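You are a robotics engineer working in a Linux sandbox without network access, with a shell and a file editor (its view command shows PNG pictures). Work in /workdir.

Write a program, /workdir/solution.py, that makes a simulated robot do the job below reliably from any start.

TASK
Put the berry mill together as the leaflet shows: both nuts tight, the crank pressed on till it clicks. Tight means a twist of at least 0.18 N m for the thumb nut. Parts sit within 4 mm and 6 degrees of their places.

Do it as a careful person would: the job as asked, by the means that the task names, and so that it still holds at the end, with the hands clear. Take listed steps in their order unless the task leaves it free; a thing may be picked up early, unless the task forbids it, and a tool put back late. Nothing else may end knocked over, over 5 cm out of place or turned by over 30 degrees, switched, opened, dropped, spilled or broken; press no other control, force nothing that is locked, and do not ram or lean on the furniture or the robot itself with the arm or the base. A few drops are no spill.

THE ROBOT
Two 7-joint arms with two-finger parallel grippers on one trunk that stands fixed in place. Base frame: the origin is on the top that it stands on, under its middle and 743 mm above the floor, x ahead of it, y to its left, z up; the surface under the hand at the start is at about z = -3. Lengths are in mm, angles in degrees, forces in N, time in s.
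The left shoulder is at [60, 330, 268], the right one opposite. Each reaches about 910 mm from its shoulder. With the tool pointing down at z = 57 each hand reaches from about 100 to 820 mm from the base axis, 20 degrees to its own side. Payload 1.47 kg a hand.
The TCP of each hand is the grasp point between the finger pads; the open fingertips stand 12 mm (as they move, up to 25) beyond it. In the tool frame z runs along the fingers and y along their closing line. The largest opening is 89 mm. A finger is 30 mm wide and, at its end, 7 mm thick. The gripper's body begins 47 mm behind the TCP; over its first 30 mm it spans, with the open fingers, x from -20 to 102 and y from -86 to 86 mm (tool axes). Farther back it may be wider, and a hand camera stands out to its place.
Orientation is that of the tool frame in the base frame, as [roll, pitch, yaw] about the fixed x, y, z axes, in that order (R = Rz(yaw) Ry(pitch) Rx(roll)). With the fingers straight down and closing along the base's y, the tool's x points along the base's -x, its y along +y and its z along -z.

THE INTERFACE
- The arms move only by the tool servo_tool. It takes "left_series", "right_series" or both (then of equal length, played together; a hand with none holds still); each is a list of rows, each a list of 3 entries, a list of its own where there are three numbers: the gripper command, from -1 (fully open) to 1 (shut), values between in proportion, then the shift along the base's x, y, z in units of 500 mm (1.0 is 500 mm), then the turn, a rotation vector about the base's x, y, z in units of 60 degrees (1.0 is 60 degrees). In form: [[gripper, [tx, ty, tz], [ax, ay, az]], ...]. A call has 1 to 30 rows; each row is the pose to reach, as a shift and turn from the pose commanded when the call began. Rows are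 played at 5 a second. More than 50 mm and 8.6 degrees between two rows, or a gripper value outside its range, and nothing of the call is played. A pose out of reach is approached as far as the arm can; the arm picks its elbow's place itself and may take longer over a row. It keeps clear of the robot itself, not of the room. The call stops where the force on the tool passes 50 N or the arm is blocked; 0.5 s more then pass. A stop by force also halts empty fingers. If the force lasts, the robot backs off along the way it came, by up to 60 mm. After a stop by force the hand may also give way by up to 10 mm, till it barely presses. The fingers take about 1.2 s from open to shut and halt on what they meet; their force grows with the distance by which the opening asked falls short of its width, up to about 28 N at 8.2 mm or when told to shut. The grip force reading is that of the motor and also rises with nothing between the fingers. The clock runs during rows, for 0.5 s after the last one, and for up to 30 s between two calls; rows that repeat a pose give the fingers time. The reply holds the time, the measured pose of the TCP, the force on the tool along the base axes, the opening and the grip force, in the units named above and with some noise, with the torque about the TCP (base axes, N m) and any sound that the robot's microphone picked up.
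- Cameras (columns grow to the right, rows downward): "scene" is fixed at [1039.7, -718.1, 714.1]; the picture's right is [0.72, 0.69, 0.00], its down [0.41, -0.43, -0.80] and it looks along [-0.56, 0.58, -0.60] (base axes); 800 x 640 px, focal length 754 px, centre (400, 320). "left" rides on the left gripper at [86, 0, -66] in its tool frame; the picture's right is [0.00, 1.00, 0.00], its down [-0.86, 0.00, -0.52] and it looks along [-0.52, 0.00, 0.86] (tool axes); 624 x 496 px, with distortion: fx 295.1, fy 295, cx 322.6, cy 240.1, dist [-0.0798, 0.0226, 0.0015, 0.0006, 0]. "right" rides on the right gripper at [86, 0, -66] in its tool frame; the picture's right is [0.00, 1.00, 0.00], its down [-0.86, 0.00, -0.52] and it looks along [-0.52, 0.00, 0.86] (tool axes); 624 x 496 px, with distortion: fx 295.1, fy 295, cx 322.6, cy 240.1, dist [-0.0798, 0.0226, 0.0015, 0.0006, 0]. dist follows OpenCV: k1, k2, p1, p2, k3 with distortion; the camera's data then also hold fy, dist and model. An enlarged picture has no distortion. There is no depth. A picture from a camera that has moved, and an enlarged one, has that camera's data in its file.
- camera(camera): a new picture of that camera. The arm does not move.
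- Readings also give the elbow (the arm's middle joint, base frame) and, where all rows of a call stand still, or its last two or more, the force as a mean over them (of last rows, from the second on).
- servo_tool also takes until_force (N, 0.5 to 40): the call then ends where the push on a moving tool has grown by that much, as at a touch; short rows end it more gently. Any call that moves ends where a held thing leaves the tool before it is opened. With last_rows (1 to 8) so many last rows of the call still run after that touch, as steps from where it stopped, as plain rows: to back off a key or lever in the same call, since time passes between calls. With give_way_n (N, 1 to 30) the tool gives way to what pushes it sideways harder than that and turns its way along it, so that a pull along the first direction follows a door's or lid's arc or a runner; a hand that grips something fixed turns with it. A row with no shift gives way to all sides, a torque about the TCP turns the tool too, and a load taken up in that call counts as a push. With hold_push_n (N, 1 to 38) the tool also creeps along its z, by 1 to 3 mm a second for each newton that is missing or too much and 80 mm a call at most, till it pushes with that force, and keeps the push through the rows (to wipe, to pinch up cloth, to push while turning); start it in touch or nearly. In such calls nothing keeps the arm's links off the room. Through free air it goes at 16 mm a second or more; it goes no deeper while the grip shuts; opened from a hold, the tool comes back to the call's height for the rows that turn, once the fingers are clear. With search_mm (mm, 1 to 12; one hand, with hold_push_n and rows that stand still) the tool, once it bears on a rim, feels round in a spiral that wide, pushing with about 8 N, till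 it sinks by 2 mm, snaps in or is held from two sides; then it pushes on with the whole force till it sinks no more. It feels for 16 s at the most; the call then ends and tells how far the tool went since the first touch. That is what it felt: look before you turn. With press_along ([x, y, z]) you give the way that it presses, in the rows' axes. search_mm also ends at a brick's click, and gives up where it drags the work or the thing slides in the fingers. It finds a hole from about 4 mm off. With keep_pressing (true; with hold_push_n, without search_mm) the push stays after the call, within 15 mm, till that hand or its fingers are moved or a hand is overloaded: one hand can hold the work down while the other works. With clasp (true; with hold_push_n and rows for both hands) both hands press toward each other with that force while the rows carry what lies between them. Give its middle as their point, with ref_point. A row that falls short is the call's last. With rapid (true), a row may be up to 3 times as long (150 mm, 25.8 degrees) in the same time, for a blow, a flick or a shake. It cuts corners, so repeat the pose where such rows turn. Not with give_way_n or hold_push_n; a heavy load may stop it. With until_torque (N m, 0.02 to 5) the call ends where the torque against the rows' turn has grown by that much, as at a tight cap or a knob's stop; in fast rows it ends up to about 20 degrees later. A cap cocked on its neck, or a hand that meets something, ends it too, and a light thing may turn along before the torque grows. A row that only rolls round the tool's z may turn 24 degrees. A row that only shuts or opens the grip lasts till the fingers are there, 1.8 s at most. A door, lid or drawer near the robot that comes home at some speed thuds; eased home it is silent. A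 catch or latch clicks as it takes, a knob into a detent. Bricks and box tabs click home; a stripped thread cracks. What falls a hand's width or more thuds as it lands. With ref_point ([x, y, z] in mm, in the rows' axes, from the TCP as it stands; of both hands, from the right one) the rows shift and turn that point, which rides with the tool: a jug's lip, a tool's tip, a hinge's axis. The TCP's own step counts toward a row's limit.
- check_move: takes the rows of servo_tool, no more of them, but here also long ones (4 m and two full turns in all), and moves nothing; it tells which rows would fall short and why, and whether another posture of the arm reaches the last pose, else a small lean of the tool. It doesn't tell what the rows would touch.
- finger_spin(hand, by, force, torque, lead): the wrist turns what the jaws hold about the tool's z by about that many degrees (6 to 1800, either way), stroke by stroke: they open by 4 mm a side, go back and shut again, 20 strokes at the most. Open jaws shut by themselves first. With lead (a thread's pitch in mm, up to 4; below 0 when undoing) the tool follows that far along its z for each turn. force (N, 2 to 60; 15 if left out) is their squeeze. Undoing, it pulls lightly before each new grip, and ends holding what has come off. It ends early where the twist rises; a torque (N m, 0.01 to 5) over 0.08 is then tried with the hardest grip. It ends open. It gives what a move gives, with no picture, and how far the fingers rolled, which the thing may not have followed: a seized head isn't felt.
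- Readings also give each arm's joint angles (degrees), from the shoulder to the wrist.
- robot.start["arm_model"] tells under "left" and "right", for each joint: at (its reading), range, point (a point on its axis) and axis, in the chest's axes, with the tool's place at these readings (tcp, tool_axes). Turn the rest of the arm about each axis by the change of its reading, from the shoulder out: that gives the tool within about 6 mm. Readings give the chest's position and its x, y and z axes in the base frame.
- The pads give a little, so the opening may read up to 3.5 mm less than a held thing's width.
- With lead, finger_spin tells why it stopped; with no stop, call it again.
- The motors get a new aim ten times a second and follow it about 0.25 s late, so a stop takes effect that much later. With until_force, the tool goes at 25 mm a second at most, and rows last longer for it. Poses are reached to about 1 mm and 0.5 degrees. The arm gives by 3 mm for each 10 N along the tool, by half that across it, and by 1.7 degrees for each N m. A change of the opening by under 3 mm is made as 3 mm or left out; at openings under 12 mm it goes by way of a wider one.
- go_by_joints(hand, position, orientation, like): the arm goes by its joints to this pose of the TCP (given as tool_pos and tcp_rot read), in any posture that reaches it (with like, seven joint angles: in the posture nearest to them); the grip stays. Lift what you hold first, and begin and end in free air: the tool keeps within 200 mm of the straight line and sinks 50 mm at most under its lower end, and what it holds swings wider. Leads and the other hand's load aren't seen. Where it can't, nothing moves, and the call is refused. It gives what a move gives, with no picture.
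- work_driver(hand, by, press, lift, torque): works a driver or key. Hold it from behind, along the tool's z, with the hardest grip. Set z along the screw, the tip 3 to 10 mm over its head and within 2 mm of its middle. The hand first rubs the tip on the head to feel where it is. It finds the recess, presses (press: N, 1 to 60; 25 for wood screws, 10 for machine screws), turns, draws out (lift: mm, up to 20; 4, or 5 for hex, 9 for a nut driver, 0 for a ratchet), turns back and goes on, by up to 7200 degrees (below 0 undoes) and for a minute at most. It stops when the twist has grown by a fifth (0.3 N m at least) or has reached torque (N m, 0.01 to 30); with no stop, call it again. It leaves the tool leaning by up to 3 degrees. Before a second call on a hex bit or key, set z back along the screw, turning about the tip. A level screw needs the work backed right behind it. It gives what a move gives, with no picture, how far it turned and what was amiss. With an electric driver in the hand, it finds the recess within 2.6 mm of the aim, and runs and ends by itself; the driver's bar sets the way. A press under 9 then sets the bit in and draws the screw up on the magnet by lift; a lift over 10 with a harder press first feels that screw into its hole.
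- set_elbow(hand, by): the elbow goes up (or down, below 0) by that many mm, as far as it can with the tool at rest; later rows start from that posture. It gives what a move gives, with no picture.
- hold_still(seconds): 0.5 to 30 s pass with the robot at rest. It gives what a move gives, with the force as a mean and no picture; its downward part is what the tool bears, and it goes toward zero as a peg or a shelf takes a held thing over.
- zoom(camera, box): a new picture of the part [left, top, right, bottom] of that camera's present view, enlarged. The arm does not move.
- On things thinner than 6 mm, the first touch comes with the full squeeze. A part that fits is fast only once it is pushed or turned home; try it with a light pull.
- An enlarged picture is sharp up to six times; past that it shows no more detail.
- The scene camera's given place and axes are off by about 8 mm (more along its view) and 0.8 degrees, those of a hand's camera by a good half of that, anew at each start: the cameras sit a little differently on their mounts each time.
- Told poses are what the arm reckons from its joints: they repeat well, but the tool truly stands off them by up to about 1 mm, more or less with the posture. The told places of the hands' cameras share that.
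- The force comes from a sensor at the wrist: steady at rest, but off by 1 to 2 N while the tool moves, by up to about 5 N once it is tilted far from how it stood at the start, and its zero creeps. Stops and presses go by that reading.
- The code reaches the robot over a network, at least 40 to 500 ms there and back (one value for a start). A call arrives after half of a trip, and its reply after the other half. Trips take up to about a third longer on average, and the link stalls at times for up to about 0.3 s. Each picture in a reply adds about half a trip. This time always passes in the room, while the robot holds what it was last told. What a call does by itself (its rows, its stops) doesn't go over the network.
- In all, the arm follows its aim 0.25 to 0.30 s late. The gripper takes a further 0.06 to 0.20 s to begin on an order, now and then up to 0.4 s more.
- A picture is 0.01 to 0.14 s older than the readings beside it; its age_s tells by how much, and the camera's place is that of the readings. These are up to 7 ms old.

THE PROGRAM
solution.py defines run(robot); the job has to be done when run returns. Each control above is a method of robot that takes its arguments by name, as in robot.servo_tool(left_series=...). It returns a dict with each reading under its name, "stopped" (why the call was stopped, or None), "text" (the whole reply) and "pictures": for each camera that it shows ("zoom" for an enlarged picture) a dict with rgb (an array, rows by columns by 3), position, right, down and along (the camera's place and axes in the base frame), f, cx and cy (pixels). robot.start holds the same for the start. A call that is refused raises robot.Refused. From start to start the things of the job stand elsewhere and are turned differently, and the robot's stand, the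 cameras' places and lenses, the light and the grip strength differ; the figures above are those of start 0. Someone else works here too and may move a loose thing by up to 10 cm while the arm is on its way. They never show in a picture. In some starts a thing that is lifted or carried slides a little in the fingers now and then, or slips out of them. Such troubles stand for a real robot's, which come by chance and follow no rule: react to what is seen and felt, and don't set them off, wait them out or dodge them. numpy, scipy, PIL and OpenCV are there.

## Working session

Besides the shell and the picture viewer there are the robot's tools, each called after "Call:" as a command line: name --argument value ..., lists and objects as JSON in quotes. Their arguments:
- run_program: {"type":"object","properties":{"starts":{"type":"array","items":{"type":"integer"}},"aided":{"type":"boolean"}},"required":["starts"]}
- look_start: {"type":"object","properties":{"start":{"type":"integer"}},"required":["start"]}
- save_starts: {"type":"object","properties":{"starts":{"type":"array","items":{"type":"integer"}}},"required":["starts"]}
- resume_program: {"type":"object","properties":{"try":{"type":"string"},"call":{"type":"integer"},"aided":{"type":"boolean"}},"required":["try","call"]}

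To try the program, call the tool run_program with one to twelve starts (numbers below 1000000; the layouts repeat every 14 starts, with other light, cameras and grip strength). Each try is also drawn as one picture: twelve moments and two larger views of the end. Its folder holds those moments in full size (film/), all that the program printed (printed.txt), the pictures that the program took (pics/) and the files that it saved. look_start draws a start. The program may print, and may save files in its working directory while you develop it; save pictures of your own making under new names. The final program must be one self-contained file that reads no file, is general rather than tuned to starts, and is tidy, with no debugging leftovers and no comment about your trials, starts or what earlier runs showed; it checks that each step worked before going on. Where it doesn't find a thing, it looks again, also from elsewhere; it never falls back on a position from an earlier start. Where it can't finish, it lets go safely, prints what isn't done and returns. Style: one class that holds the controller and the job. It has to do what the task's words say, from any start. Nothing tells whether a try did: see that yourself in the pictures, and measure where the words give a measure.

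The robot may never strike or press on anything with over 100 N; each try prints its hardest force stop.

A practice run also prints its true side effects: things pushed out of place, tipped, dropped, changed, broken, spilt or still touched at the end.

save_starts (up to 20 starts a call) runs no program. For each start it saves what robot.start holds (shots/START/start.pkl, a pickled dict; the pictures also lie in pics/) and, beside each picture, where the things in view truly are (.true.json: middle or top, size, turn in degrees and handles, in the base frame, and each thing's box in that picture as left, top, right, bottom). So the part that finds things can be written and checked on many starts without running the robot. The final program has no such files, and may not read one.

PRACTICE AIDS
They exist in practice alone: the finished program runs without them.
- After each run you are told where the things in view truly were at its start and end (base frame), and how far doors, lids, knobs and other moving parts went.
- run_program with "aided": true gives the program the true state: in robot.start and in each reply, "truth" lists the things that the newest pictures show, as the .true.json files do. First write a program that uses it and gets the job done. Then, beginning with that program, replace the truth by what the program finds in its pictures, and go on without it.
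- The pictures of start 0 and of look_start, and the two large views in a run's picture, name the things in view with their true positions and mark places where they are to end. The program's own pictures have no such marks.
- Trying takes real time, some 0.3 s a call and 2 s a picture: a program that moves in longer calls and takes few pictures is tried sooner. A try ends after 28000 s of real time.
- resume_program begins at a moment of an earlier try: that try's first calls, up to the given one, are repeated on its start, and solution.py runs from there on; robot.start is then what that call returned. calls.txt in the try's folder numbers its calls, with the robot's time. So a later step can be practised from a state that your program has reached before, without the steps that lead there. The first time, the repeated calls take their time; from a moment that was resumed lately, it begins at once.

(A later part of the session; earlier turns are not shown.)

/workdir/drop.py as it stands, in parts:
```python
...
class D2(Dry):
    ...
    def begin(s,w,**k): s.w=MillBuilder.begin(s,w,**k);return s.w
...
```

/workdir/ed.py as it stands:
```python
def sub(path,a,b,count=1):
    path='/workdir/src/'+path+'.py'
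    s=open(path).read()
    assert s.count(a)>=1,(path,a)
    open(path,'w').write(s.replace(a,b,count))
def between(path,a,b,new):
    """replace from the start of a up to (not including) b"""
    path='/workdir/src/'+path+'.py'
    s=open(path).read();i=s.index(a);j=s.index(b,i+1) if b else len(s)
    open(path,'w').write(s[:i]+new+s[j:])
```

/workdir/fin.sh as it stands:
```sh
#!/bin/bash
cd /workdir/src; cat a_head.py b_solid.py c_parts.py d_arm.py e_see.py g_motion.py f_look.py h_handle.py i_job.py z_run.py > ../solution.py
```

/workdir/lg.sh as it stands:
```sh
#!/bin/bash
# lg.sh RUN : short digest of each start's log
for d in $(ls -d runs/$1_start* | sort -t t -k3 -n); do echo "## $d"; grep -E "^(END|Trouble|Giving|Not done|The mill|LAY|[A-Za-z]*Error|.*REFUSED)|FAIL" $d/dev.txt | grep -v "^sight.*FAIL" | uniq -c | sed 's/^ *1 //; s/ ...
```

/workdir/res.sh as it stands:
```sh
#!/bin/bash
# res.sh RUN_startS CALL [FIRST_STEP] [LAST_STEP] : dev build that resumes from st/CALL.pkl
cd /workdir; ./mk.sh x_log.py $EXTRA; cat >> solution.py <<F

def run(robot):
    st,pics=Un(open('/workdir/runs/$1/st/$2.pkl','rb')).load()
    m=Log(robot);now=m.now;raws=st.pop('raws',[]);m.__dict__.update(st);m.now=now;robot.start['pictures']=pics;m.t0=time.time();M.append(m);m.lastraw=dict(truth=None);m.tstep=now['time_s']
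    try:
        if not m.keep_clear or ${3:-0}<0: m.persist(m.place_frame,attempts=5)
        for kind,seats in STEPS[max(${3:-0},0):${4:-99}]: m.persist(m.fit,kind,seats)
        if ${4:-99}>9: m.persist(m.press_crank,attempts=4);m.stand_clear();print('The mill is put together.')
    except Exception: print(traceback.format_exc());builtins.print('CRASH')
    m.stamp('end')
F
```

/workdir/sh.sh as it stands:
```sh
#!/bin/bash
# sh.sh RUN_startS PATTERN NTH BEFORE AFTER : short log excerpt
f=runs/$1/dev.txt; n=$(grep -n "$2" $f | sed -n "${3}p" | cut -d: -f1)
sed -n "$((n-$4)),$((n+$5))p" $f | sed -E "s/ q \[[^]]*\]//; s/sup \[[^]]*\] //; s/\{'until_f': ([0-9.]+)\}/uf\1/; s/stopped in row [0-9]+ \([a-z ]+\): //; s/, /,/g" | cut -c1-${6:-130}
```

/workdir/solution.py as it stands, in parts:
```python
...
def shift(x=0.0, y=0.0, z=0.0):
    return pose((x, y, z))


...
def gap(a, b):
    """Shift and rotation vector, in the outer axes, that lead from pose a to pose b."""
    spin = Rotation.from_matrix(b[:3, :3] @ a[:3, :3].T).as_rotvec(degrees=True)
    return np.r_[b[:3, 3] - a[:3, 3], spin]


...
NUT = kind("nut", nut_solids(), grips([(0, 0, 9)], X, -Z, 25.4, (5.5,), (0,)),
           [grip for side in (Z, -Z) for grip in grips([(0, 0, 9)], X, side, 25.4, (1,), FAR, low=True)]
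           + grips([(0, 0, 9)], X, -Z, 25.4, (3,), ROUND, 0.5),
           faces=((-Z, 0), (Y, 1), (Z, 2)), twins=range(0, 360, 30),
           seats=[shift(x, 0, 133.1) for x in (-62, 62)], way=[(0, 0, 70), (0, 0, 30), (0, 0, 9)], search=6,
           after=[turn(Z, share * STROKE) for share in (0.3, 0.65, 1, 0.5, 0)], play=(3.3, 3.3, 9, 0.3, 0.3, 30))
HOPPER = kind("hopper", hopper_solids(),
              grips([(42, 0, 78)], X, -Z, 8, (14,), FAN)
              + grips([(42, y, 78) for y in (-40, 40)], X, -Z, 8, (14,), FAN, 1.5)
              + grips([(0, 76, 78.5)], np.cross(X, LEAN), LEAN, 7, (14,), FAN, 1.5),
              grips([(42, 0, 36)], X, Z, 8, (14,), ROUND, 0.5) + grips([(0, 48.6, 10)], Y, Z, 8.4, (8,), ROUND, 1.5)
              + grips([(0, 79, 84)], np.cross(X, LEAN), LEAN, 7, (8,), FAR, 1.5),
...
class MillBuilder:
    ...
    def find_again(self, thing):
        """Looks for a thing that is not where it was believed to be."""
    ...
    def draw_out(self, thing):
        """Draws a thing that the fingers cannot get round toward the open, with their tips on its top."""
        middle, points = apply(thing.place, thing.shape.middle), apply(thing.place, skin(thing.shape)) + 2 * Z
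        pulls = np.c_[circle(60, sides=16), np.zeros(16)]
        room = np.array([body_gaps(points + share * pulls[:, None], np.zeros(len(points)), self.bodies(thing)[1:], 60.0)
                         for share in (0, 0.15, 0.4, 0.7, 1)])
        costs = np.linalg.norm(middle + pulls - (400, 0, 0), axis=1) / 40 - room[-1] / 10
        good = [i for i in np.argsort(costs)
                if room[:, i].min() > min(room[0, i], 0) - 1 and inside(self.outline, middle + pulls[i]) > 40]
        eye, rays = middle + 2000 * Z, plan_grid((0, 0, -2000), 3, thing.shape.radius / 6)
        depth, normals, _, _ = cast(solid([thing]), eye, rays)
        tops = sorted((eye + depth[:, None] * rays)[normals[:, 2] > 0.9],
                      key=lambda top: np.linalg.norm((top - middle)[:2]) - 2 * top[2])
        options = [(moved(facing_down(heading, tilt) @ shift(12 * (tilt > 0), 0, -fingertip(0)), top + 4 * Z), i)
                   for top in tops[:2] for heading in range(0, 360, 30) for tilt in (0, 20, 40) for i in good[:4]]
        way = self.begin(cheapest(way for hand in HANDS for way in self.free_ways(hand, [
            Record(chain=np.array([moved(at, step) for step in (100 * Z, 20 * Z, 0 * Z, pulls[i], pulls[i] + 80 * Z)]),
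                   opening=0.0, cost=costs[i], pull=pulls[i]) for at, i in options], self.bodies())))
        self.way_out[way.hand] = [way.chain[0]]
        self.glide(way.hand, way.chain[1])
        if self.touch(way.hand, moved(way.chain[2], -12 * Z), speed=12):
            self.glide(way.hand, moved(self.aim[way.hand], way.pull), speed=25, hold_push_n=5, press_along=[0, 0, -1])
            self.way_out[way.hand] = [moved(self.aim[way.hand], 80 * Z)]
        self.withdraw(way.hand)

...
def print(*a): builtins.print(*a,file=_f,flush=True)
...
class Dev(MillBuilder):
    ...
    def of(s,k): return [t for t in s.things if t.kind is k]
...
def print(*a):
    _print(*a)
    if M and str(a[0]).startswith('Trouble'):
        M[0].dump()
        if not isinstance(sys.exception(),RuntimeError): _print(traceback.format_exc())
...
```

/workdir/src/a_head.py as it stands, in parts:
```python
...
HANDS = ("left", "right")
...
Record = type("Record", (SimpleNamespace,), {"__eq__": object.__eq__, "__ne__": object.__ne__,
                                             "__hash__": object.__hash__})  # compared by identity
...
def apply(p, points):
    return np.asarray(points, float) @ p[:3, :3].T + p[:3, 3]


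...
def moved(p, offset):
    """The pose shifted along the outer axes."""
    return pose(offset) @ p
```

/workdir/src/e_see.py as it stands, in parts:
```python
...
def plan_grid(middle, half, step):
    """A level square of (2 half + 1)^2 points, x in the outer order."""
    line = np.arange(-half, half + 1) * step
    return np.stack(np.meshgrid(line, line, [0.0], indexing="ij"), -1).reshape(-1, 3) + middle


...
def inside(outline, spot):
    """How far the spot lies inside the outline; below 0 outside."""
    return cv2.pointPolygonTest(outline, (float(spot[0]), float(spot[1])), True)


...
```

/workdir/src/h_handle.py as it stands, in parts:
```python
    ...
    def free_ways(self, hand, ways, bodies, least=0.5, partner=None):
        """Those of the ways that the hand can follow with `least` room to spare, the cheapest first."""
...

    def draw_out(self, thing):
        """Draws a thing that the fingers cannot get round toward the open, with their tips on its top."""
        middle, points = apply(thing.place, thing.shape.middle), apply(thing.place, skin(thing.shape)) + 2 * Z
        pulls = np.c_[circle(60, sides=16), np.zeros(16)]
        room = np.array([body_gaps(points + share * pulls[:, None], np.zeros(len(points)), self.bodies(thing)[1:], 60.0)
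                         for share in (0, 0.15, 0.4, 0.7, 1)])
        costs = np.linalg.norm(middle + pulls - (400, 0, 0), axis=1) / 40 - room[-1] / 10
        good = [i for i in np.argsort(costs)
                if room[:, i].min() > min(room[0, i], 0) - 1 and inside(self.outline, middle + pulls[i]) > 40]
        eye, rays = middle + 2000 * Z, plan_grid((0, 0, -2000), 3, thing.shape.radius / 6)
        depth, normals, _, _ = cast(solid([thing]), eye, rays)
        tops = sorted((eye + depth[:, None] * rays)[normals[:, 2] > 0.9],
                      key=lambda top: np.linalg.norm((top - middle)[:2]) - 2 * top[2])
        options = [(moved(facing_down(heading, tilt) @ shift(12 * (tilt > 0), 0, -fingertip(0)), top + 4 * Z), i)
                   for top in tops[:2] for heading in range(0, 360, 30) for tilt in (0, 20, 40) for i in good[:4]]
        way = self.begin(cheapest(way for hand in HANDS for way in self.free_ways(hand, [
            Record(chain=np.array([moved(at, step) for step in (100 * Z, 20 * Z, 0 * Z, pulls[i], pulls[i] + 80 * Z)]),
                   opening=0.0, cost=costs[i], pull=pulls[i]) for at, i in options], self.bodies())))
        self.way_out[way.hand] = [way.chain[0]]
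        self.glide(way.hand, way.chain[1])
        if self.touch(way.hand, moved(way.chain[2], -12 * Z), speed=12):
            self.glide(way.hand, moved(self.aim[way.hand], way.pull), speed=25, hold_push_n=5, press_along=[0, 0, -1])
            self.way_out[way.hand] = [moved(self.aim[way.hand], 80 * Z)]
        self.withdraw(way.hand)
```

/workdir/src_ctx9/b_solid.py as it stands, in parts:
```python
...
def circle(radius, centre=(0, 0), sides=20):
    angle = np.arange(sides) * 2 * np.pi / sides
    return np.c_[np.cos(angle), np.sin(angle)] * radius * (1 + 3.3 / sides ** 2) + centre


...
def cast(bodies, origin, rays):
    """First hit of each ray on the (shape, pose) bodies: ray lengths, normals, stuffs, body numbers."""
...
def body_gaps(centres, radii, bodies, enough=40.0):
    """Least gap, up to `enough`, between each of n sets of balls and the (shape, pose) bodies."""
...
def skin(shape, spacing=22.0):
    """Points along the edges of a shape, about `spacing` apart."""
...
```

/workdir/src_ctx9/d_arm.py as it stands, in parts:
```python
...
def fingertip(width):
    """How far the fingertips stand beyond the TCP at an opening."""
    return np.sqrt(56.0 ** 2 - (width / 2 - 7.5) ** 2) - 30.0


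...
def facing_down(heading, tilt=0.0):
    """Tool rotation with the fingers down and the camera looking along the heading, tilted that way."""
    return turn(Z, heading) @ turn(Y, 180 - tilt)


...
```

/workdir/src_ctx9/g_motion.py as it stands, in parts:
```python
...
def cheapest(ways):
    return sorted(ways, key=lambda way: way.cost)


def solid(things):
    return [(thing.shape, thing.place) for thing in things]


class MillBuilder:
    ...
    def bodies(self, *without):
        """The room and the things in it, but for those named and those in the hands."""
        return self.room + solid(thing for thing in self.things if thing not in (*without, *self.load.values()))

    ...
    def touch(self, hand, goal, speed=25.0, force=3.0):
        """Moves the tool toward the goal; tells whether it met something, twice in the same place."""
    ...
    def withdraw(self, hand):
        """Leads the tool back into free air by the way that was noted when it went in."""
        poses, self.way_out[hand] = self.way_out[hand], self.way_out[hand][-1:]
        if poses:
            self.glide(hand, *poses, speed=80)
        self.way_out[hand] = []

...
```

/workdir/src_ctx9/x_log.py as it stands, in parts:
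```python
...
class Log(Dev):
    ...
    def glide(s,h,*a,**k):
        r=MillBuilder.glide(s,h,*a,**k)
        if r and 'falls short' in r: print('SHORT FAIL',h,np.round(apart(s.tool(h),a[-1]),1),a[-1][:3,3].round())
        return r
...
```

```bash
cd /workdir && for n in 1 5 6; do ./sh.sh 044_start200 hold_pu $n 4 0 100; done; grep -B5 hold_pu runs/044_start200/dev.txt | grep begin
```

```text
begin left cost 0.2 open 0 z [-0.17  0.3  -0.94]
 . 101 servo   l [229.1,126.4,57.9] F [-0.1,-0.3,-0.1] w 0.0  
 . 102 servo uf3.0 STOP l [229.6,126.2,37.3] F [0.0,-0.5,0.3] w 0.0  ['touch']
 . 103 servo uf3.0 STOP l [229.3,125.4,36.9] F [0.8,-0.5,1.4] w 0.0  ['touch']
 . 104 servo {'hold_pu': 5,'press_a': [0,0,-1]}  l [205.7,70.1,26.8] F [1.5,1.4,3.1] w 0.0  
begin right cost 9.7 open 0 z [-0.  0. -1.]
 . 164 servo   r [565.1,-603.5,135.8] F [0.1,-0.6,-0.1] w 0.0  
 . 165 servo uf3.0 STOP r [565.0,-603.8,112.2] F [-0.6,-0.9,2.0] w 0.0  ['touch']
 . 166 servo uf3.0 STOP r [565.1,-603.8,112.2] F [-0.3,-0.9,1.1] w 0.0  ['touch']
 . 167 servo {'hold_pu': 5,'press_a': [0,0,-1]}  r [542.6,-547.5,113.6] F [-0.1,-0.9,4.2] w 0.0  
begin right cost 1.8 open 0 z [-0. -0. -1.]
 . 201 servo   r [310.5,303.9,85.3] F [-0.4,-0.7,0.4] w 0.0  
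 . 202 servo uf3.0 STOP r [310.6,304.5,60.6] F [0.1,-0.7,0.7] w 0.0  ['touch']
 . 203 servo uf3.0 STOP r [310.8,304.6,60.5] F [-0.2,-0.8,0.3] w 0.0  ['touch']
 . 204 servo {'hold_pu': 5,'press_a': [0,0,-1]}  r [367.0,281.0,39.3] F [-0.4,-0.7,0.1] w 0.0  
begin left cost 0.2 open 0 z [-0.17  0.3  -0.94]
begin right cost -1.8 open 0 z [-0. -0. -1.]
begin right cost 2.7 open 0 z [-0.  0. -1.]
begin right cost 5.5 open 0 z [-0.  0. -1.]
begin right cost 9.7 open 0 z [-0.  0. -1.]
begin right cost 1.8 open 0 z [-0. -0. -1.]
```

```bash
cd /workdir && python - <<'EOF'
from ed import *
sub('h_handle','shift(12 * (tilt > 0), 0,','shift(-12 * (tilt > 0), 0,')
sub('h_handle','speed=25, hold_push_n=5,','speed=25, hold_push_n=8,')
EOF
./res.sh 039_start200 94 0 0; python - <<'EOF'
s=open('/workdir/solution.py').read()
s=s.replace("        if 0>9:","""        for k,i in ((NUT,0),(NUT,1),(HOPPER,0)):
            t=m.of(k)[i]
            try:
                p=t.place;m.draw_out(t);t.lost=True;m.find_again(t);builtins.print('DRAWN',k.name,gap(p,t.place).round())
            except RuntimeError as e: builtins.print('DRAWN',k.name,e)
        if 0>9:""")
open('/workdir/solution.py','w').write(s)
EOF
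```

```text
(no output)
```

Call:
resume_program --try "039_start200" --call 94 --aided true

```text
start 200: the program ran to its end; ended at 283 s after 58 calls; force stops 0; side effects: none; picture: runs/045_start200/film.png
truly, at the start (base frame, mm): mill frame middle [390.0, -177.0, 69.0], turned 30.0 degrees; juice pan middle [418.0, -416.0, 16.0], turned -27.0 degrees; long-shafted roller middle [140.0, -88.0, 25.0], turned -114.0 degrees; short-shafted roller middle [155.0, -17.0, 25.0], turned -114.0 degrees; bearing cap middle [317.0, 168.0, 13.0], turned -113.0 degrees; bearing cap middle [271.0, -2.0, 13.0], turned 38.0 degrees; wooden hopper middle [565.0, -656.0, 43.0], turned -133.0 degrees; thumb nut middle [292.0, 54.0, 7.0], turned -59.0 degrees; thumb nut middle [218.0, 144.0, 7.0], turned -16.0 degrees; crank middle [511.0, -287.0, 10.0], turned -54.0 degrees; leaflet middle [648.0, -6.0, 129.0], turned -45.0 degrees
truly, at the end (base frame, mm): mill frame middle [390.0, -177.0, 69.0], turned 30.0 degrees; juice pan middle [418.0, -416.0, 16.0], turned -27.0 degrees; long-shafted roller middle [140.0, -88.0, 25.0], turned -114.0 degrees; short-shafted roller middle [155.0, -17.0, 25.0], turned -114.0 degrees; bearing cap middle [317.0, 168.0, 13.0], turned -113.0 degrees; bearing cap middle [271.0, -2.0, 13.0], turned 38.0 degrees; wooden hopper middle [566.0, -659.0, 43.0], turned -131.0 degrees; thumb nut middle [351.0, 55.0, 7.0], turned -60.0 degrees; thumb nut middle [206.0, 119.0, 10.0], turned -20.0 degrees; crank middle [511.0, -287.0, 10.0], turned -54.0 degrees
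DRAWN nut [-10. -21.   5.  30. -28.  12.]
DRAWN nut [59.  2. -0.  0.  0. 15.]
DRAWN hopper [ 1. -3.  0. -0.  0.  2.]
```

```bash
cd /workdir && python - <<'EOF'
from ed import *
s=open('src/h_handle.py').read()
s=s[:s.index("    def draw_out")]+'''    def pulls_into_the_open(self, thing):
        """Level shifts that the thing is free to make, each with a cost; those toward room and the middle first."""
        middle, points = apply(thing.place, thing.shape.middle), apply(thing.place, skin(thing.shape)) + 2 * Z
        pulls = np.c_[circle(60, sides=16), np.zeros(16)]
        room = np.array([body_gaps(points + share * pulls[:, None], np.zeros(len(points)), self.bodies(thing)[1:], 60.0)
                         for share in (0, 0.15, 0.4, 0.7, 1)])
        costs = np.linalg.norm(middle + pulls - (400, 0, 0), axis=1) / 40 - room[-1] / 10
        return [(pulls[i], costs[i]) for i in np.argsort(costs)
                if room[:, i].min() > min(room[0, i], 0) - 1 and inside(self.outline, middle + pulls[i]) > 40]

    def draw_out(self, thing):
        """Draws a thing that the fingers cannot get round toward the open, with their tips on its top."""
        eye = apply(thing.place, thing.shape.middle) + 2000 * Z
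        rays = plan_grid((0, 0, -2000), 3, thing.shape.radius / 6)
        depth, normals, _, _ = cast(solid([thing]), eye, rays)
        tops = sorted((eye + depth[:, None] * rays)[normals[:, 2] > 0.9],
                      key=lambda top: np.linalg.norm((top - eye)[:2]) - 2 * top[2])
        ways, pulls = [], self.pulls_into_the_open(thing)[:4]
        for hand in HANDS:
            options = []
            for top, heading, tilt, (pull, cost) in itertools.product(tops[:2], range(0, 360, 30), (0, 20, 40), pulls):
                at = moved(facing_down(heading, tilt) @ shift(-12 * (tilt > 0), 0, -fingertip(0)), top + 4 * Z)
                chain = [moved(at, step) for step in (100 * Z, 20 * Z, 0 * Z, pull, pull + 80 * Z)]
                options.append(Record(chain=np.array(chain), opening=0.0, cost=cost + tilt / 10, pull=pull))
            ways += self.free_ways(hand, options, self.bodies())
        way = self.begin(cheapest(ways))
        self.way_out[way.hand] = [way.chain[0]]
        self.glide(way.hand, way.chain[1])
        if self.touch(way.hand, moved(way.chain[2], -12 * Z), speed=12):
            self.glide(way.hand, moved(self.aim[way.hand], way.pull), speed=25, hold_push_n=8, press_along=[0, 0, -1])
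            self.way_out[way.hand] = [moved(self.aim[way.hand], 80 * Z)]
        self.withdraw(way.hand)
'''
open('src/h_handle.py','w').write(s)
EOF
./mk.sh x_log.py; export OMP_NUM_THREADS=1 OPENBLAS_NUM_THREADS=1; python drop.py "[174,222]" | cut -c1-150
```

```text
ok | 174 037_start191 nut touch at[ 262. -215.] dn[-0. -0. -1.] near [('frame', 1)] | 4 1 10
ok | 222 039_start200 crank touch at[ 320. -256.] dn[0. 1. 0.] near [('frame', 1)] | 2 1 4
```

Call:
run_program --starts '[2807,2813,2815,2816,2817,2818,2819,2820]' --aided true

```text
start 2807: the program ran to its end; ended at 1430 s after 608 calls; force stops 0; side effects: none; picture: runs/046_start2807/film.png
truly, at the start (base frame, mm): mill frame middle [404.0, 14.0, 68.0], turned 46.0 degrees; juice pan middle [272.0, 144.0, 15.0], turned 46.0 degrees; long-shafted roller middle [508.0, 390.0, 25.0], turned 130.0 degrees; short-shafted roller middle [564.0, 345.0, 25.0], turned 130.0 degrees; bearing cap middle [347.0, 199.0, 12.0], turned 49.0 degrees; bearing cap middle [292.0, 366.0, 12.0], turned 59.0 degrees; wooden hopper middle [139.0, -83.0, 42.0], turned -51.0 degrees; thumb nut middle [519.0, 106.0, 6.0], turned -15.0 degrees; thumb nut middle [682.0, 445.0, 6.0], turned 26.0 degrees; crank middle [273.0, -129.0, 9.0], turned -141.0 degrees; leaflet middle [593.0, -99.0, 135.0], turned -137.0 degrees; roller cradle middle [540.0, 373.0, 8.0], turned -140.0 degrees
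truly, at the end (base frame, mm): mill frame middle [356.0, 102.0, 68.0], turned 39.0 degrees; juice pan middle [367.0, 89.0, 30.0], turned 40.0 degrees; long-shafted roller middle [379.0, 94.0, 96.0], turned -50.0 degrees; short-shafted roller middle [343.0, 117.0, 96.0], turned 130.0 degrees; bearing cap middle [402.0, 139.0, 116.0], turned 40.0 degrees; bearing cap middle [309.0, 64.0, 116.0], turned 39.0 degrees; wooden hopper middle [356.0, 102.0, 140.0], turned -141.0 degrees; thumb nut middle [309.0, 63.0, 137.0], turned -91.0 degrees; thumb nut middle [403.0, 140.0, 137.0], turned 23.0 degrees; crank middle [463.0, 164.0, 65.0], turned -52.0 degrees

start 2813: the program ran to its end; ended at 1029 s after 434 calls; force stops 0; side effects: none; picture: runs/046_start2813/film.png
truly, at the start (base frame, mm): mill frame middle [502.0, -193.0, 62.0], turned 142.0 degrees; juice pan middle [733.0, -144.0, 9.0], turned -28.0 degrees; long-shafted roller middle [174.0, -41.0, 18.0], turned -134.0 degrees; short-shafted roller middle [213.0, 22.0, 18.0], turned -134.0 degrees; bearing cap middle [444.0, 21.0, 5.0], turned -66.0 degrees; bearing cap middle [132.0, 190.0, 5.0], turned 105.0 degrees; wooden hopper middle [913.0, -158.0, 36.0], turned -163.0 degrees; thumb nut middle [592.0, 73.0, -1.0], turned -53.0 degrees; thumb nut middle [366.0, 7.0, -1.0], turned 44.0 degrees; crank middle [722.0, 21.0, 2.0], turned 1.0 degrees; leaflet middle [559.0, 248.0, 120.0], turned -18.0 degrees; roller cradle middle [187.0, -6.0, 1.0], turned -44.0 degrees
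truly, at the end (base frame, mm): mill frame middle [503.0, -193.0, 62.0], turned 142.0 degrees; juice pan middle [513.0, -179.0, 24.0], turned 142.0 degrees; long-shafted roller middle [505.0, -169.0, 91.0], turned 52.0 degrees; short-shafted roller middle [491.0, -210.0, 91.0], turned 52.0 degrees; bearing cap middle [552.0, -230.0, 111.0], turned -38.0 degrees; bearing cap middle [454.0, -155.0, 111.0], turned 142.0 degrees; wooden hopper middle [502.0, -193.0, 136.0], turned 142.0 degrees; thumb nut middle [454.0, -155.0, 133.0], turned -43.0 degrees; thumb nut middle [552.0, -231.0, 133.0], turned 3.0 degrees; crank middle [417.0, -100.0, 59.0], turned 52.0 degrees

start 2815: the program ran to its end; ended at 1096 s after 476 calls; force stops 0; side effects: none; picture: runs/046_start2815/film.png
truly, at the start (base frame, mm): mill frame middle [244.0, 314.0, 67.0], turned -94.0 degrees; juice pan middle [155.0, 69.0, 16.0], turned -151.0 degrees; long-shafted roller middle [356.0, 517.0, 25.0], turned -163.0 degrees; short-shafted roller middle [417.0, 551.0, 25.0], turned -163.0 degrees; bearing cap middle [401.0, 161.0, 13.0], turned 166.0 degrees; wooden hopper middle [286.0, -164.0, 42.0], turned 142.0 degrees; thumb nut middle [515.0, 546.0, 7.0], turned -178.0 degrees; thumb nut middle [399.0, 259.0, 7.0], turned 128.0 degrees; crank middle [546.0, 13.0, 10.0], turned -108.0 degrees; roller cradle middle [382.0, 540.0, 9.0], turned -73.0 degrees; leaflet middle [636.0, 297.0, 125.0], turned -89.0 degrees
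truly, at the end (base frame, mm): mill frame middle [330.0, 333.0, 67.0], turned -142.0 degrees; juice pan middle [319.0, 346.0, 30.0], turned -142.0 degrees; long-shafted roller middle [308.0, 341.0, 94.0], turned 128.0 degrees; short-shafted roller middle [343.0, 317.0, 94.0], turned 128.0 degrees; bearing cap middle [377.0, 369.0, 114.0], turned -142.0 degrees; bearing cap middle [284.0, 296.0, 114.0], turned 38.0 degrees; wooden hopper middle [330.0, 333.0, 137.0], turned -142.0 degrees; thumb nut middle [284.0, 297.0, 134.0], turned -124.0 degrees; thumb nut middle [377.0, 369.0, 134.0], turned 12.0 degrees; crank middle [224.0, 276.0, 64.0], turned 125.0 degrees; roller cradle middle [383.0, 540.0, 9.0], turned -73.0 degrees

start 2816: the program ran to its end; ended at 1083 s after 448 calls; force stops 0; side effects: none; picture: runs/046_start2816/film.png
truly, at the start (base frame, mm): mill frame middle [482.0, -92.0, 63.0], turned 94.0 degrees; juice pan middle [342.0, 125.0, 10.0], turned -15.0 degrees; long-shafted roller middle [755.0, 61.0, 19.0], turned 53.0 degrees; short-shafted roller middle [723.0, -5.0, 19.0], turned 53.0 degrees; bearing cap middle [668.0, -223.0, 6.0], turned 8.0 degrees; bearing cap middle [749.0, -131.0, 6.0], turned 136.0 degrees; wooden hopper middle [136.0, 7.0, 37.0], turned 175.0 degrees; thumb nut middle [650.0, -309.0, 1.0], turned 115.0 degrees; thumb nut middle [676.0, -134.0, 1.0], turned 77.0 degrees; crank middle [270.0, -92.0, 4.0], turned 169.0 degrees; leaflet middle [535.0, -443.0, 118.0], turned 175.0 degrees
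truly, at the end (base frame, mm): mill frame middle [482.0, -92.0, 63.0], turned 94.0 degrees; juice pan middle [500.0, -91.0, 25.0], turned 94.0 degrees; long-shafted roller middle [502.0, -77.0, 92.0], turned 5.0 degrees; short-shafted roller middle [461.0, -94.0, 92.0], turned 4.0 degrees; bearing cap middle [487.0, -154.0, 112.0], turned -86.0 degrees; bearing cap middle [478.0, -31.0, 112.0], turned 94.0 degrees; wooden hopper middle [483.0, -93.0, 137.0], turned 94.0 degrees; thumb nut middle [477.0, -31.0, 134.0], turned -50.0 degrees; thumb nut middle [487.0, -153.0, 134.0], turned -115.0 degrees; crank middle [492.0, 34.0, 60.0], turned -174.0 degrees

start 2817: the program ran to its end; ended at 1024 s after 465 calls; force stops 0; side effects: none; picture: runs/046_start2817/film.png
truly, at the start (base frame, mm): mill frame middle [427.0, 68.0, 59.0], turned 50.0 degrees; juice pan middle [138.0, 161.0, 9.0], turned 24.0 degrees; long-shafted roller middle [545.0, 431.0, 18.0], turned 154.0 degrees; short-shafted roller middle [612.0, 414.0, 18.0], turned 154.0 degrees; bearing cap middle [553.0, 212.0, 5.0], turned 30.0 degrees; bearing cap middle [313.0, 350.0, 5.0], turned -37.0 degrees; wooden hopper middle [95.0, -130.0, 35.0], turned -169.0 degrees; thumb nut middle [571.0, 563.0, 0.0], turned -45.0 degrees; thumb nut middle [689.0, 211.0, 0.0], turned -51.0 degrees; crank middle [229.0, -34.0, 3.0], turned -125.0 degrees; roller cradle middle [580.0, 430.0, 2.0], turned -116.0 degrees; leaflet middle [725.0, 39.0, 118.0], turned -134.0 degrees
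truly, at the end (base frame, mm): mill frame middle [377.0, 111.0, 59.0], turned 46.0 degrees; juice pan middle [389.0, 99.0, 23.0], turned 46.0 degrees; long-shafted roller middle [400.0, 106.0, 87.0], turned -44.0 degrees; short-shafted roller middle [363.0, 125.0, 87.0], turned 136.0 degrees; bearing cap middle [337.0, 69.0, 106.0], turned 46.0 degrees; bearing cap middle [418.0, 153.0, 106.0], turned -134.0 degrees; wooden hopper middle [379.0, 112.0, 129.0], turned -134.0 degrees; thumb nut middle [418.0, 153.0, 127.0], turned -26.0 degrees; thumb nut middle [337.0, 69.0, 127.0], turned -25.0 degrees; crank middle [474.0, 183.0, 56.0], turned -59.0 degrees

start 2818: the program ran to its end; ended at 986 s after 439 calls; force stops 0; side effects: none; picture: runs/046_start2818/film.png
truly, at the start (base frame, mm): mill frame middle [390.0, -177.0, 69.0], turned 30.0 degrees; juice pan middle [418.0, -416.0, 16.0], turned -27.0 degrees; long-shafted roller middle [140.0, -88.0, 25.0], turned -114.0 degrees; short-shafted roller middle [155.0, -17.0, 25.0], turned -114.0 degrees; bearing cap middle [317.0, 168.0, 13.0], turned -113.0 degrees; bearing cap middle [271.0, -2.0, 13.0], turned 38.0 degrees; wooden hopper middle [565.0, -656.0, 43.0], turned -133.0 degrees; thumb nut middle [292.0, 54.0, 7.0], turned -59.0 degrees; thumb nut middle [218.0, 144.0, 7.0], turned -16.0 degrees; crank middle [511.0, -287.0, 10.0], turned -54.0 degrees; leaflet middle [648.0, -6.0, 129.0], turned -45.0 degrees
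truly, at the end (base frame, mm): mill frame middle [389.0, -177.0, 69.0], turned 30.0 degrees; juice pan middle [397.0, -192.0, 31.0], turned 30.0 degrees; long-shafted roller middle [410.0, -189.0, 97.0], turned -60.0 degrees; short-shafted roller middle [379.0, -159.0, 97.0], turned 120.0 degrees; bearing cap middle [336.0, -209.0, 117.0], turned -149.0 degrees; bearing cap middle [442.0, -146.0, 117.0], turned -150.0 degrees; wooden hopper middle [390.0, -177.0, 141.0], turned -150.0 degrees; thumb nut middle [336.0, -208.0, 138.0], turned 29.0 degrees; crank middle [505.0, -133.0, 66.0], turned 121.0 degrees

start 2819: the program ran to its end; ended at 1097 s after 487 calls; force stops 0; side effects: none; picture: runs/046_start2819/film.png
truly, at the start (base frame, mm): mill frame middle [481.0, 83.0, 67.0], turned -165.0 degrees; juice pan middle [638.0, -198.0, 14.0], turned 61.0 degrees; long-shafted roller middle [237.0, -124.0, 23.0], turned -78.0 degrees; short-shafted roller middle [207.0, -57.0, 23.0], turned -78.0 degrees; bearing cap middle [474.0, -147.0, 10.0], turned -91.0 degrees; bearing cap middle [211.0, 90.0, 10.0], turned 61.0 degrees; wooden hopper middle [900.0, 121.0, 41.0], turned -137.0 degrees; thumb nut middle [424.0, 221.0, 5.0], turned -57.0 degrees; thumb nut middle [280.0, 162.0, 5.0], turned 53.0 degrees; crank middle [695.0, 223.0, 8.0], turned 5.0 degrees; leaflet middle [411.0, 362.0, 134.0], turned 2.0 degrees; roller cradle middle [215.0, -94.0, 7.0], turned 12.0 degrees
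truly, at the end (base frame, mm): mill frame middle [571.0, 48.0, 67.0], turned -156.0 degrees; juice pan middle [564.0, 64.0, 29.0], turned -156.0 degrees; long-shafted roller middle [551.0, 61.0, 96.0], turned 114.0 degrees; short-shafted roller middle [579.0, 28.0, 96.0], turned -66.0 degrees; bearing cap middle [627.0, 73.0, 116.0], turned -156.0 degrees; bearing cap middle [516.0, 23.0, 116.0], turned 24.0 degrees; wooden hopper middle [571.0, 47.0, 141.0], turned -156.0 degrees; thumb nut middle [628.0, 73.0, 138.0], turned -168.0 degrees; thumb nut middle [515.0, 23.0, 138.0], turned -31.0 degrees; crank middle [449.0, 16.0, 64.0], turned -61.0 degrees

start 2820: the program ran to its end; ended at 1149 s after 455 calls; force stops 0; side effects: none; picture: runs/046_start2820/film.png
truly, at the start (base frame, mm): mill frame middle [319.0, 249.0, 61.0], turned 177.0 degrees; juice pan middle [176.0, -64.0, 8.0], turned -81.0 degrees; long-shafted roller middle [215.0, 503.0, 17.0], turned 167.0 degrees; short-shafted roller middle [288.0, 501.0, 17.0], turned 167.0 degrees; bearing cap middle [552.0, 439.0, 4.0], turned -122.0 degrees; wooden hopper middle [427.0, -263.0, 35.0], turned 88.0 degrees; thumb nut middle [312.0, 390.0, -1.0], turned -174.0 degrees; thumb nut middle [410.0, 447.0, -1.0], turned 15.0 degrees; crank middle [383.0, -45.0, 1.0], turned -59.0 degrees; leaflet middle [568.0, 132.0, 131.0], turned -87.0 degrees; roller cradle middle [251.0, 509.0, 0.0], turned -103.0 degrees
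truly, at the end (base frame, mm): mill frame middle [323.0, 249.0, 61.0], turned 176.0 degrees; juice pan middle [324.0, 267.0, 23.0], turned 176.0 degrees; long-shafted roller middle [312.0, 271.0, 89.0], turned 86.0 degrees; short-shafted roller middle [321.0, 229.0, 89.0], turned -94.0 degrees; bearing cap middle [383.0, 245.0, 109.0], turned 176.0 degrees; bearing cap middle [263.0, 253.0, 109.0], turned 176.0 degrees; wooden hopper middle [324.0, 248.0, 133.0], turned -4.0 degrees; thumb nut middle [262.0, 254.0, 130.0], turned 135.0 degrees; thumb nut middle [384.0, 245.0, 130.0], turned 60.0 degrees; crank middle [202.0, 278.0, 58.0], turned -79.0 degrees; roller cradle middle [252.0, 509.0, 0.0], turned -103.0 degrees
```

```bash
cd /workdir; ./lg.sh 046 150 | awk '/^##/{n=0} {n++; if(n<16) print}'
```

```text
## runs/046_start2807
72 REFUSED go_by_joints it found no way there; nothing moved [ 179. -406.  565.] [-23. -62.   4. 108. -10. 107.  14.]
LAY pan [ 297. -360.   -2.] [0. 0. 1.]
LAY cap [265. 225.  -2.] [0. 0. 1.]
Trouble: the cap has slipped out of the fingers.
LAY cap [265. 257.  11.] [-1.  0.  0.]
Trouble: the nut has slipped out of the fingers.
SHORT FAIL right [11.4  2.1] [483. 184. 109.]
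END pan[0,0,2]y1 lon[-2,0,0]y1 sho[-1,-1,0]y1 cap[-1,0,0]y1 cap[0,0,0] hop[0,0,0] nut[-1,-1,1] nut[0,0,1] cra[1,1,0]y-1
The mill is put together.
## runs/046_start2813
END pan[1,0,3] lon[-2,1,0] sho[-1,0,0] cap[0,-1,0] cap[0,0,0] hop[1,1,0] nut[0,0,2] nut[0,0,2] cra[1,1,0]
The mill is put together.
## runs/046_start2815
LAY nut [400.   0.  -1.] [0. 0. 1.]
LAY pan [226.  34.  -1.] [0. 0. 1.]
END pan[1,0,2] lon[-2,0,0] sho[0,1,0] cap[0,1,0] hop[0,0,-1] nut[0,0,1] nut[0,1,1] cra[0,0,0]y-3 cap[0,1,0]
The mill is put together.
## runs/046_start2816
LAY long roller [407. 193.  11.] [0. 0. 1.]
SHORT FAIL left [10.5  1.2] [492.  53. 107.]
END pan[0,-1,2] lon[-1,0,0]y1 sho[-1,0,0] cap[-1,-1,0] cap[0,0,0] hop[-1,-1,0] nut[0,1,2] nut[0,-1,2] cra[1,2,0]y2
The mill is put together.
## runs/046_start2817
Trouble: the long roller has slipped out of the fingers.
END pan[0,0,3] lon[-2,0,1] sho[0,0,1] cap[1,0,1] cap[0,0,1] hop[2,-1,0] nut[0,0,2] nut[1,0,2] cra[1,0,0]y-15
The mill is put together.
## runs/046_start2818
Trouble: the cap is not where it was.
203 REFUSED go_by_joints it found no way there; nothing moved [140. 344. 518.] [-27. -54.  -5. 104.  11. 131.   0.]
SHORT FAIL left [20.4  2.2] [ 522. -123.  112.]
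END pan[-1,0,2] lon[-2,0,0] sho[0,0,0] cap[-1,-1,0]y1 cap[1,0,0] hop[1,0,-1] nut[-1,0,1] nut[0,1,1] cra[0,1,0]y1
The mill is put together.
## runs/046_start2819
LAY pan [ 670. -193.   -3.] [0. 0. 1.]
END pan[0,0,2] lon[-2,1,0] sho[1,1,0] cap[0,0,0] cap[-1,0,0] hop[0,1,0] nut[-1,0,2] nut[0,0,2] cra[1,0,0]y5
The mill is put together.
## runs/046_start2820
4 Trouble: the nut is not where it was.
END pan[0,-1,2] lon[-2,-1,0] sho[1,-1,0] cap[1,0,0] cap[-1,0,0] hop[-1,1,-1] nut[0,-1,0] nut[0,0,0] cra[0,0,0]y15
The mill is put together.
```

```bash
cd /workdir && ls && cat fin.sh && cat mk.sh && wc -l src/*.py && ls runs 2>/dev/null | tail -5; ls -d */ 
```

```text
carve.py
ck.py
col.pkl
col.py
d1.py
d2.py
d3.py
d4.py
dall.sh
dev_fit.py
drop.py
dry.py
ed.py
fin.sh
final_v1.py
holds.pkl
holds0.pkl
holds1.pkl
k0.py
kin0.py
lg.sh
mk.sh
mkroom.py
mont.py
o1.txt
o2.txt
off.py
ov.py
pics
pr.py
res.sh
rooms.pkl
runs
sh.sh
shots
show.py
solution.py
src
src_ctx6
src_ctx7
src_ctx8
src_ctx9
src_old
st.py
start0
t1.py
t10.py
t11.py
t12.py
t13.py
t14.py
t15.py
t16.py
t17.py
t18.py
t2.py
t20.py
t21.py
t22.py
t23.py
t24.py
t3.py
t30.py
t31.py
t32.py
t33.py
t34.py
t35.py
t4.py
t40.py
t41.out
t41.py
t42.py
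t43.py
t44.py
t45.py
t45_0.pkl
t45_1.pkl
t46.py
t47.py
t48.py
t5.py
t6.py
t60.py
t61.py
t62.py
t63.py
t64.py
t7.py
t70.py
t71.py
t72.py
t73.py
t74.py
t75.py
t8.py
t9.py
top.py
un.py
v
vl.py
#!/bin/bash
cd /workdir/src; cat a_head.py b_solid.py c_parts.py d_arm.py e_see.py g_motion.py f_look.py h_handle.py i_job.py z_run.py > ../solution.py
#!/bin/bash
# mk.sh EXPERIMENT : builds a dev solution.py
cd /workdir/src; cat a_head.py b_solid.py c_parts.py d_arm.py $(ls e_see.py 2>/dev/null) g_motion.py f_look.py h_handle.py $(ls i_job.py 2>/dev/null) x_dev.py "$@" > ../solution.py
    24 src/_x.py
    86 src/a_head.py
   119 src/b_solid.py
   168 src/c_parts.py
   233 src/d_arm.py
    35 src/e1.py
   417 src/e_see.py
   411 src/f_look.py
   298 src/g_motion.py
   300 src/h_handle.py
   307 src/i_job.py
     1 src/x0.py
    43 src/x1.py
    15 src/x10.py
     3 src/x11.py
     8 src/x12.py
    17 src/x2.py
    32 src/x3.py
    21 src/x4.py
    23 src/x5.py
    28 src/x6.py
    14 src/x7.py
    22 src/x8.py
     5 src/x9.py
    13 src/x_chaos.py
    62 src/x_dev.py
    11 src/x_end.py
    19 src/x_exp.py
     5 src/x_few.py
   125 src/x_log.py
     6 src/x_sur.py
    43 src/xb.py
    47 src/xk.py
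     4 src/z_run.py
  2965 total
046_start2816
046_start2817
046_start2818
046_start2819
046_start2820
pics/
runs/
shots/
src/
src_ctx6/
src_ctx7/
src_ctx8/
src_ctx9/
src_old/
start0/
v/
```

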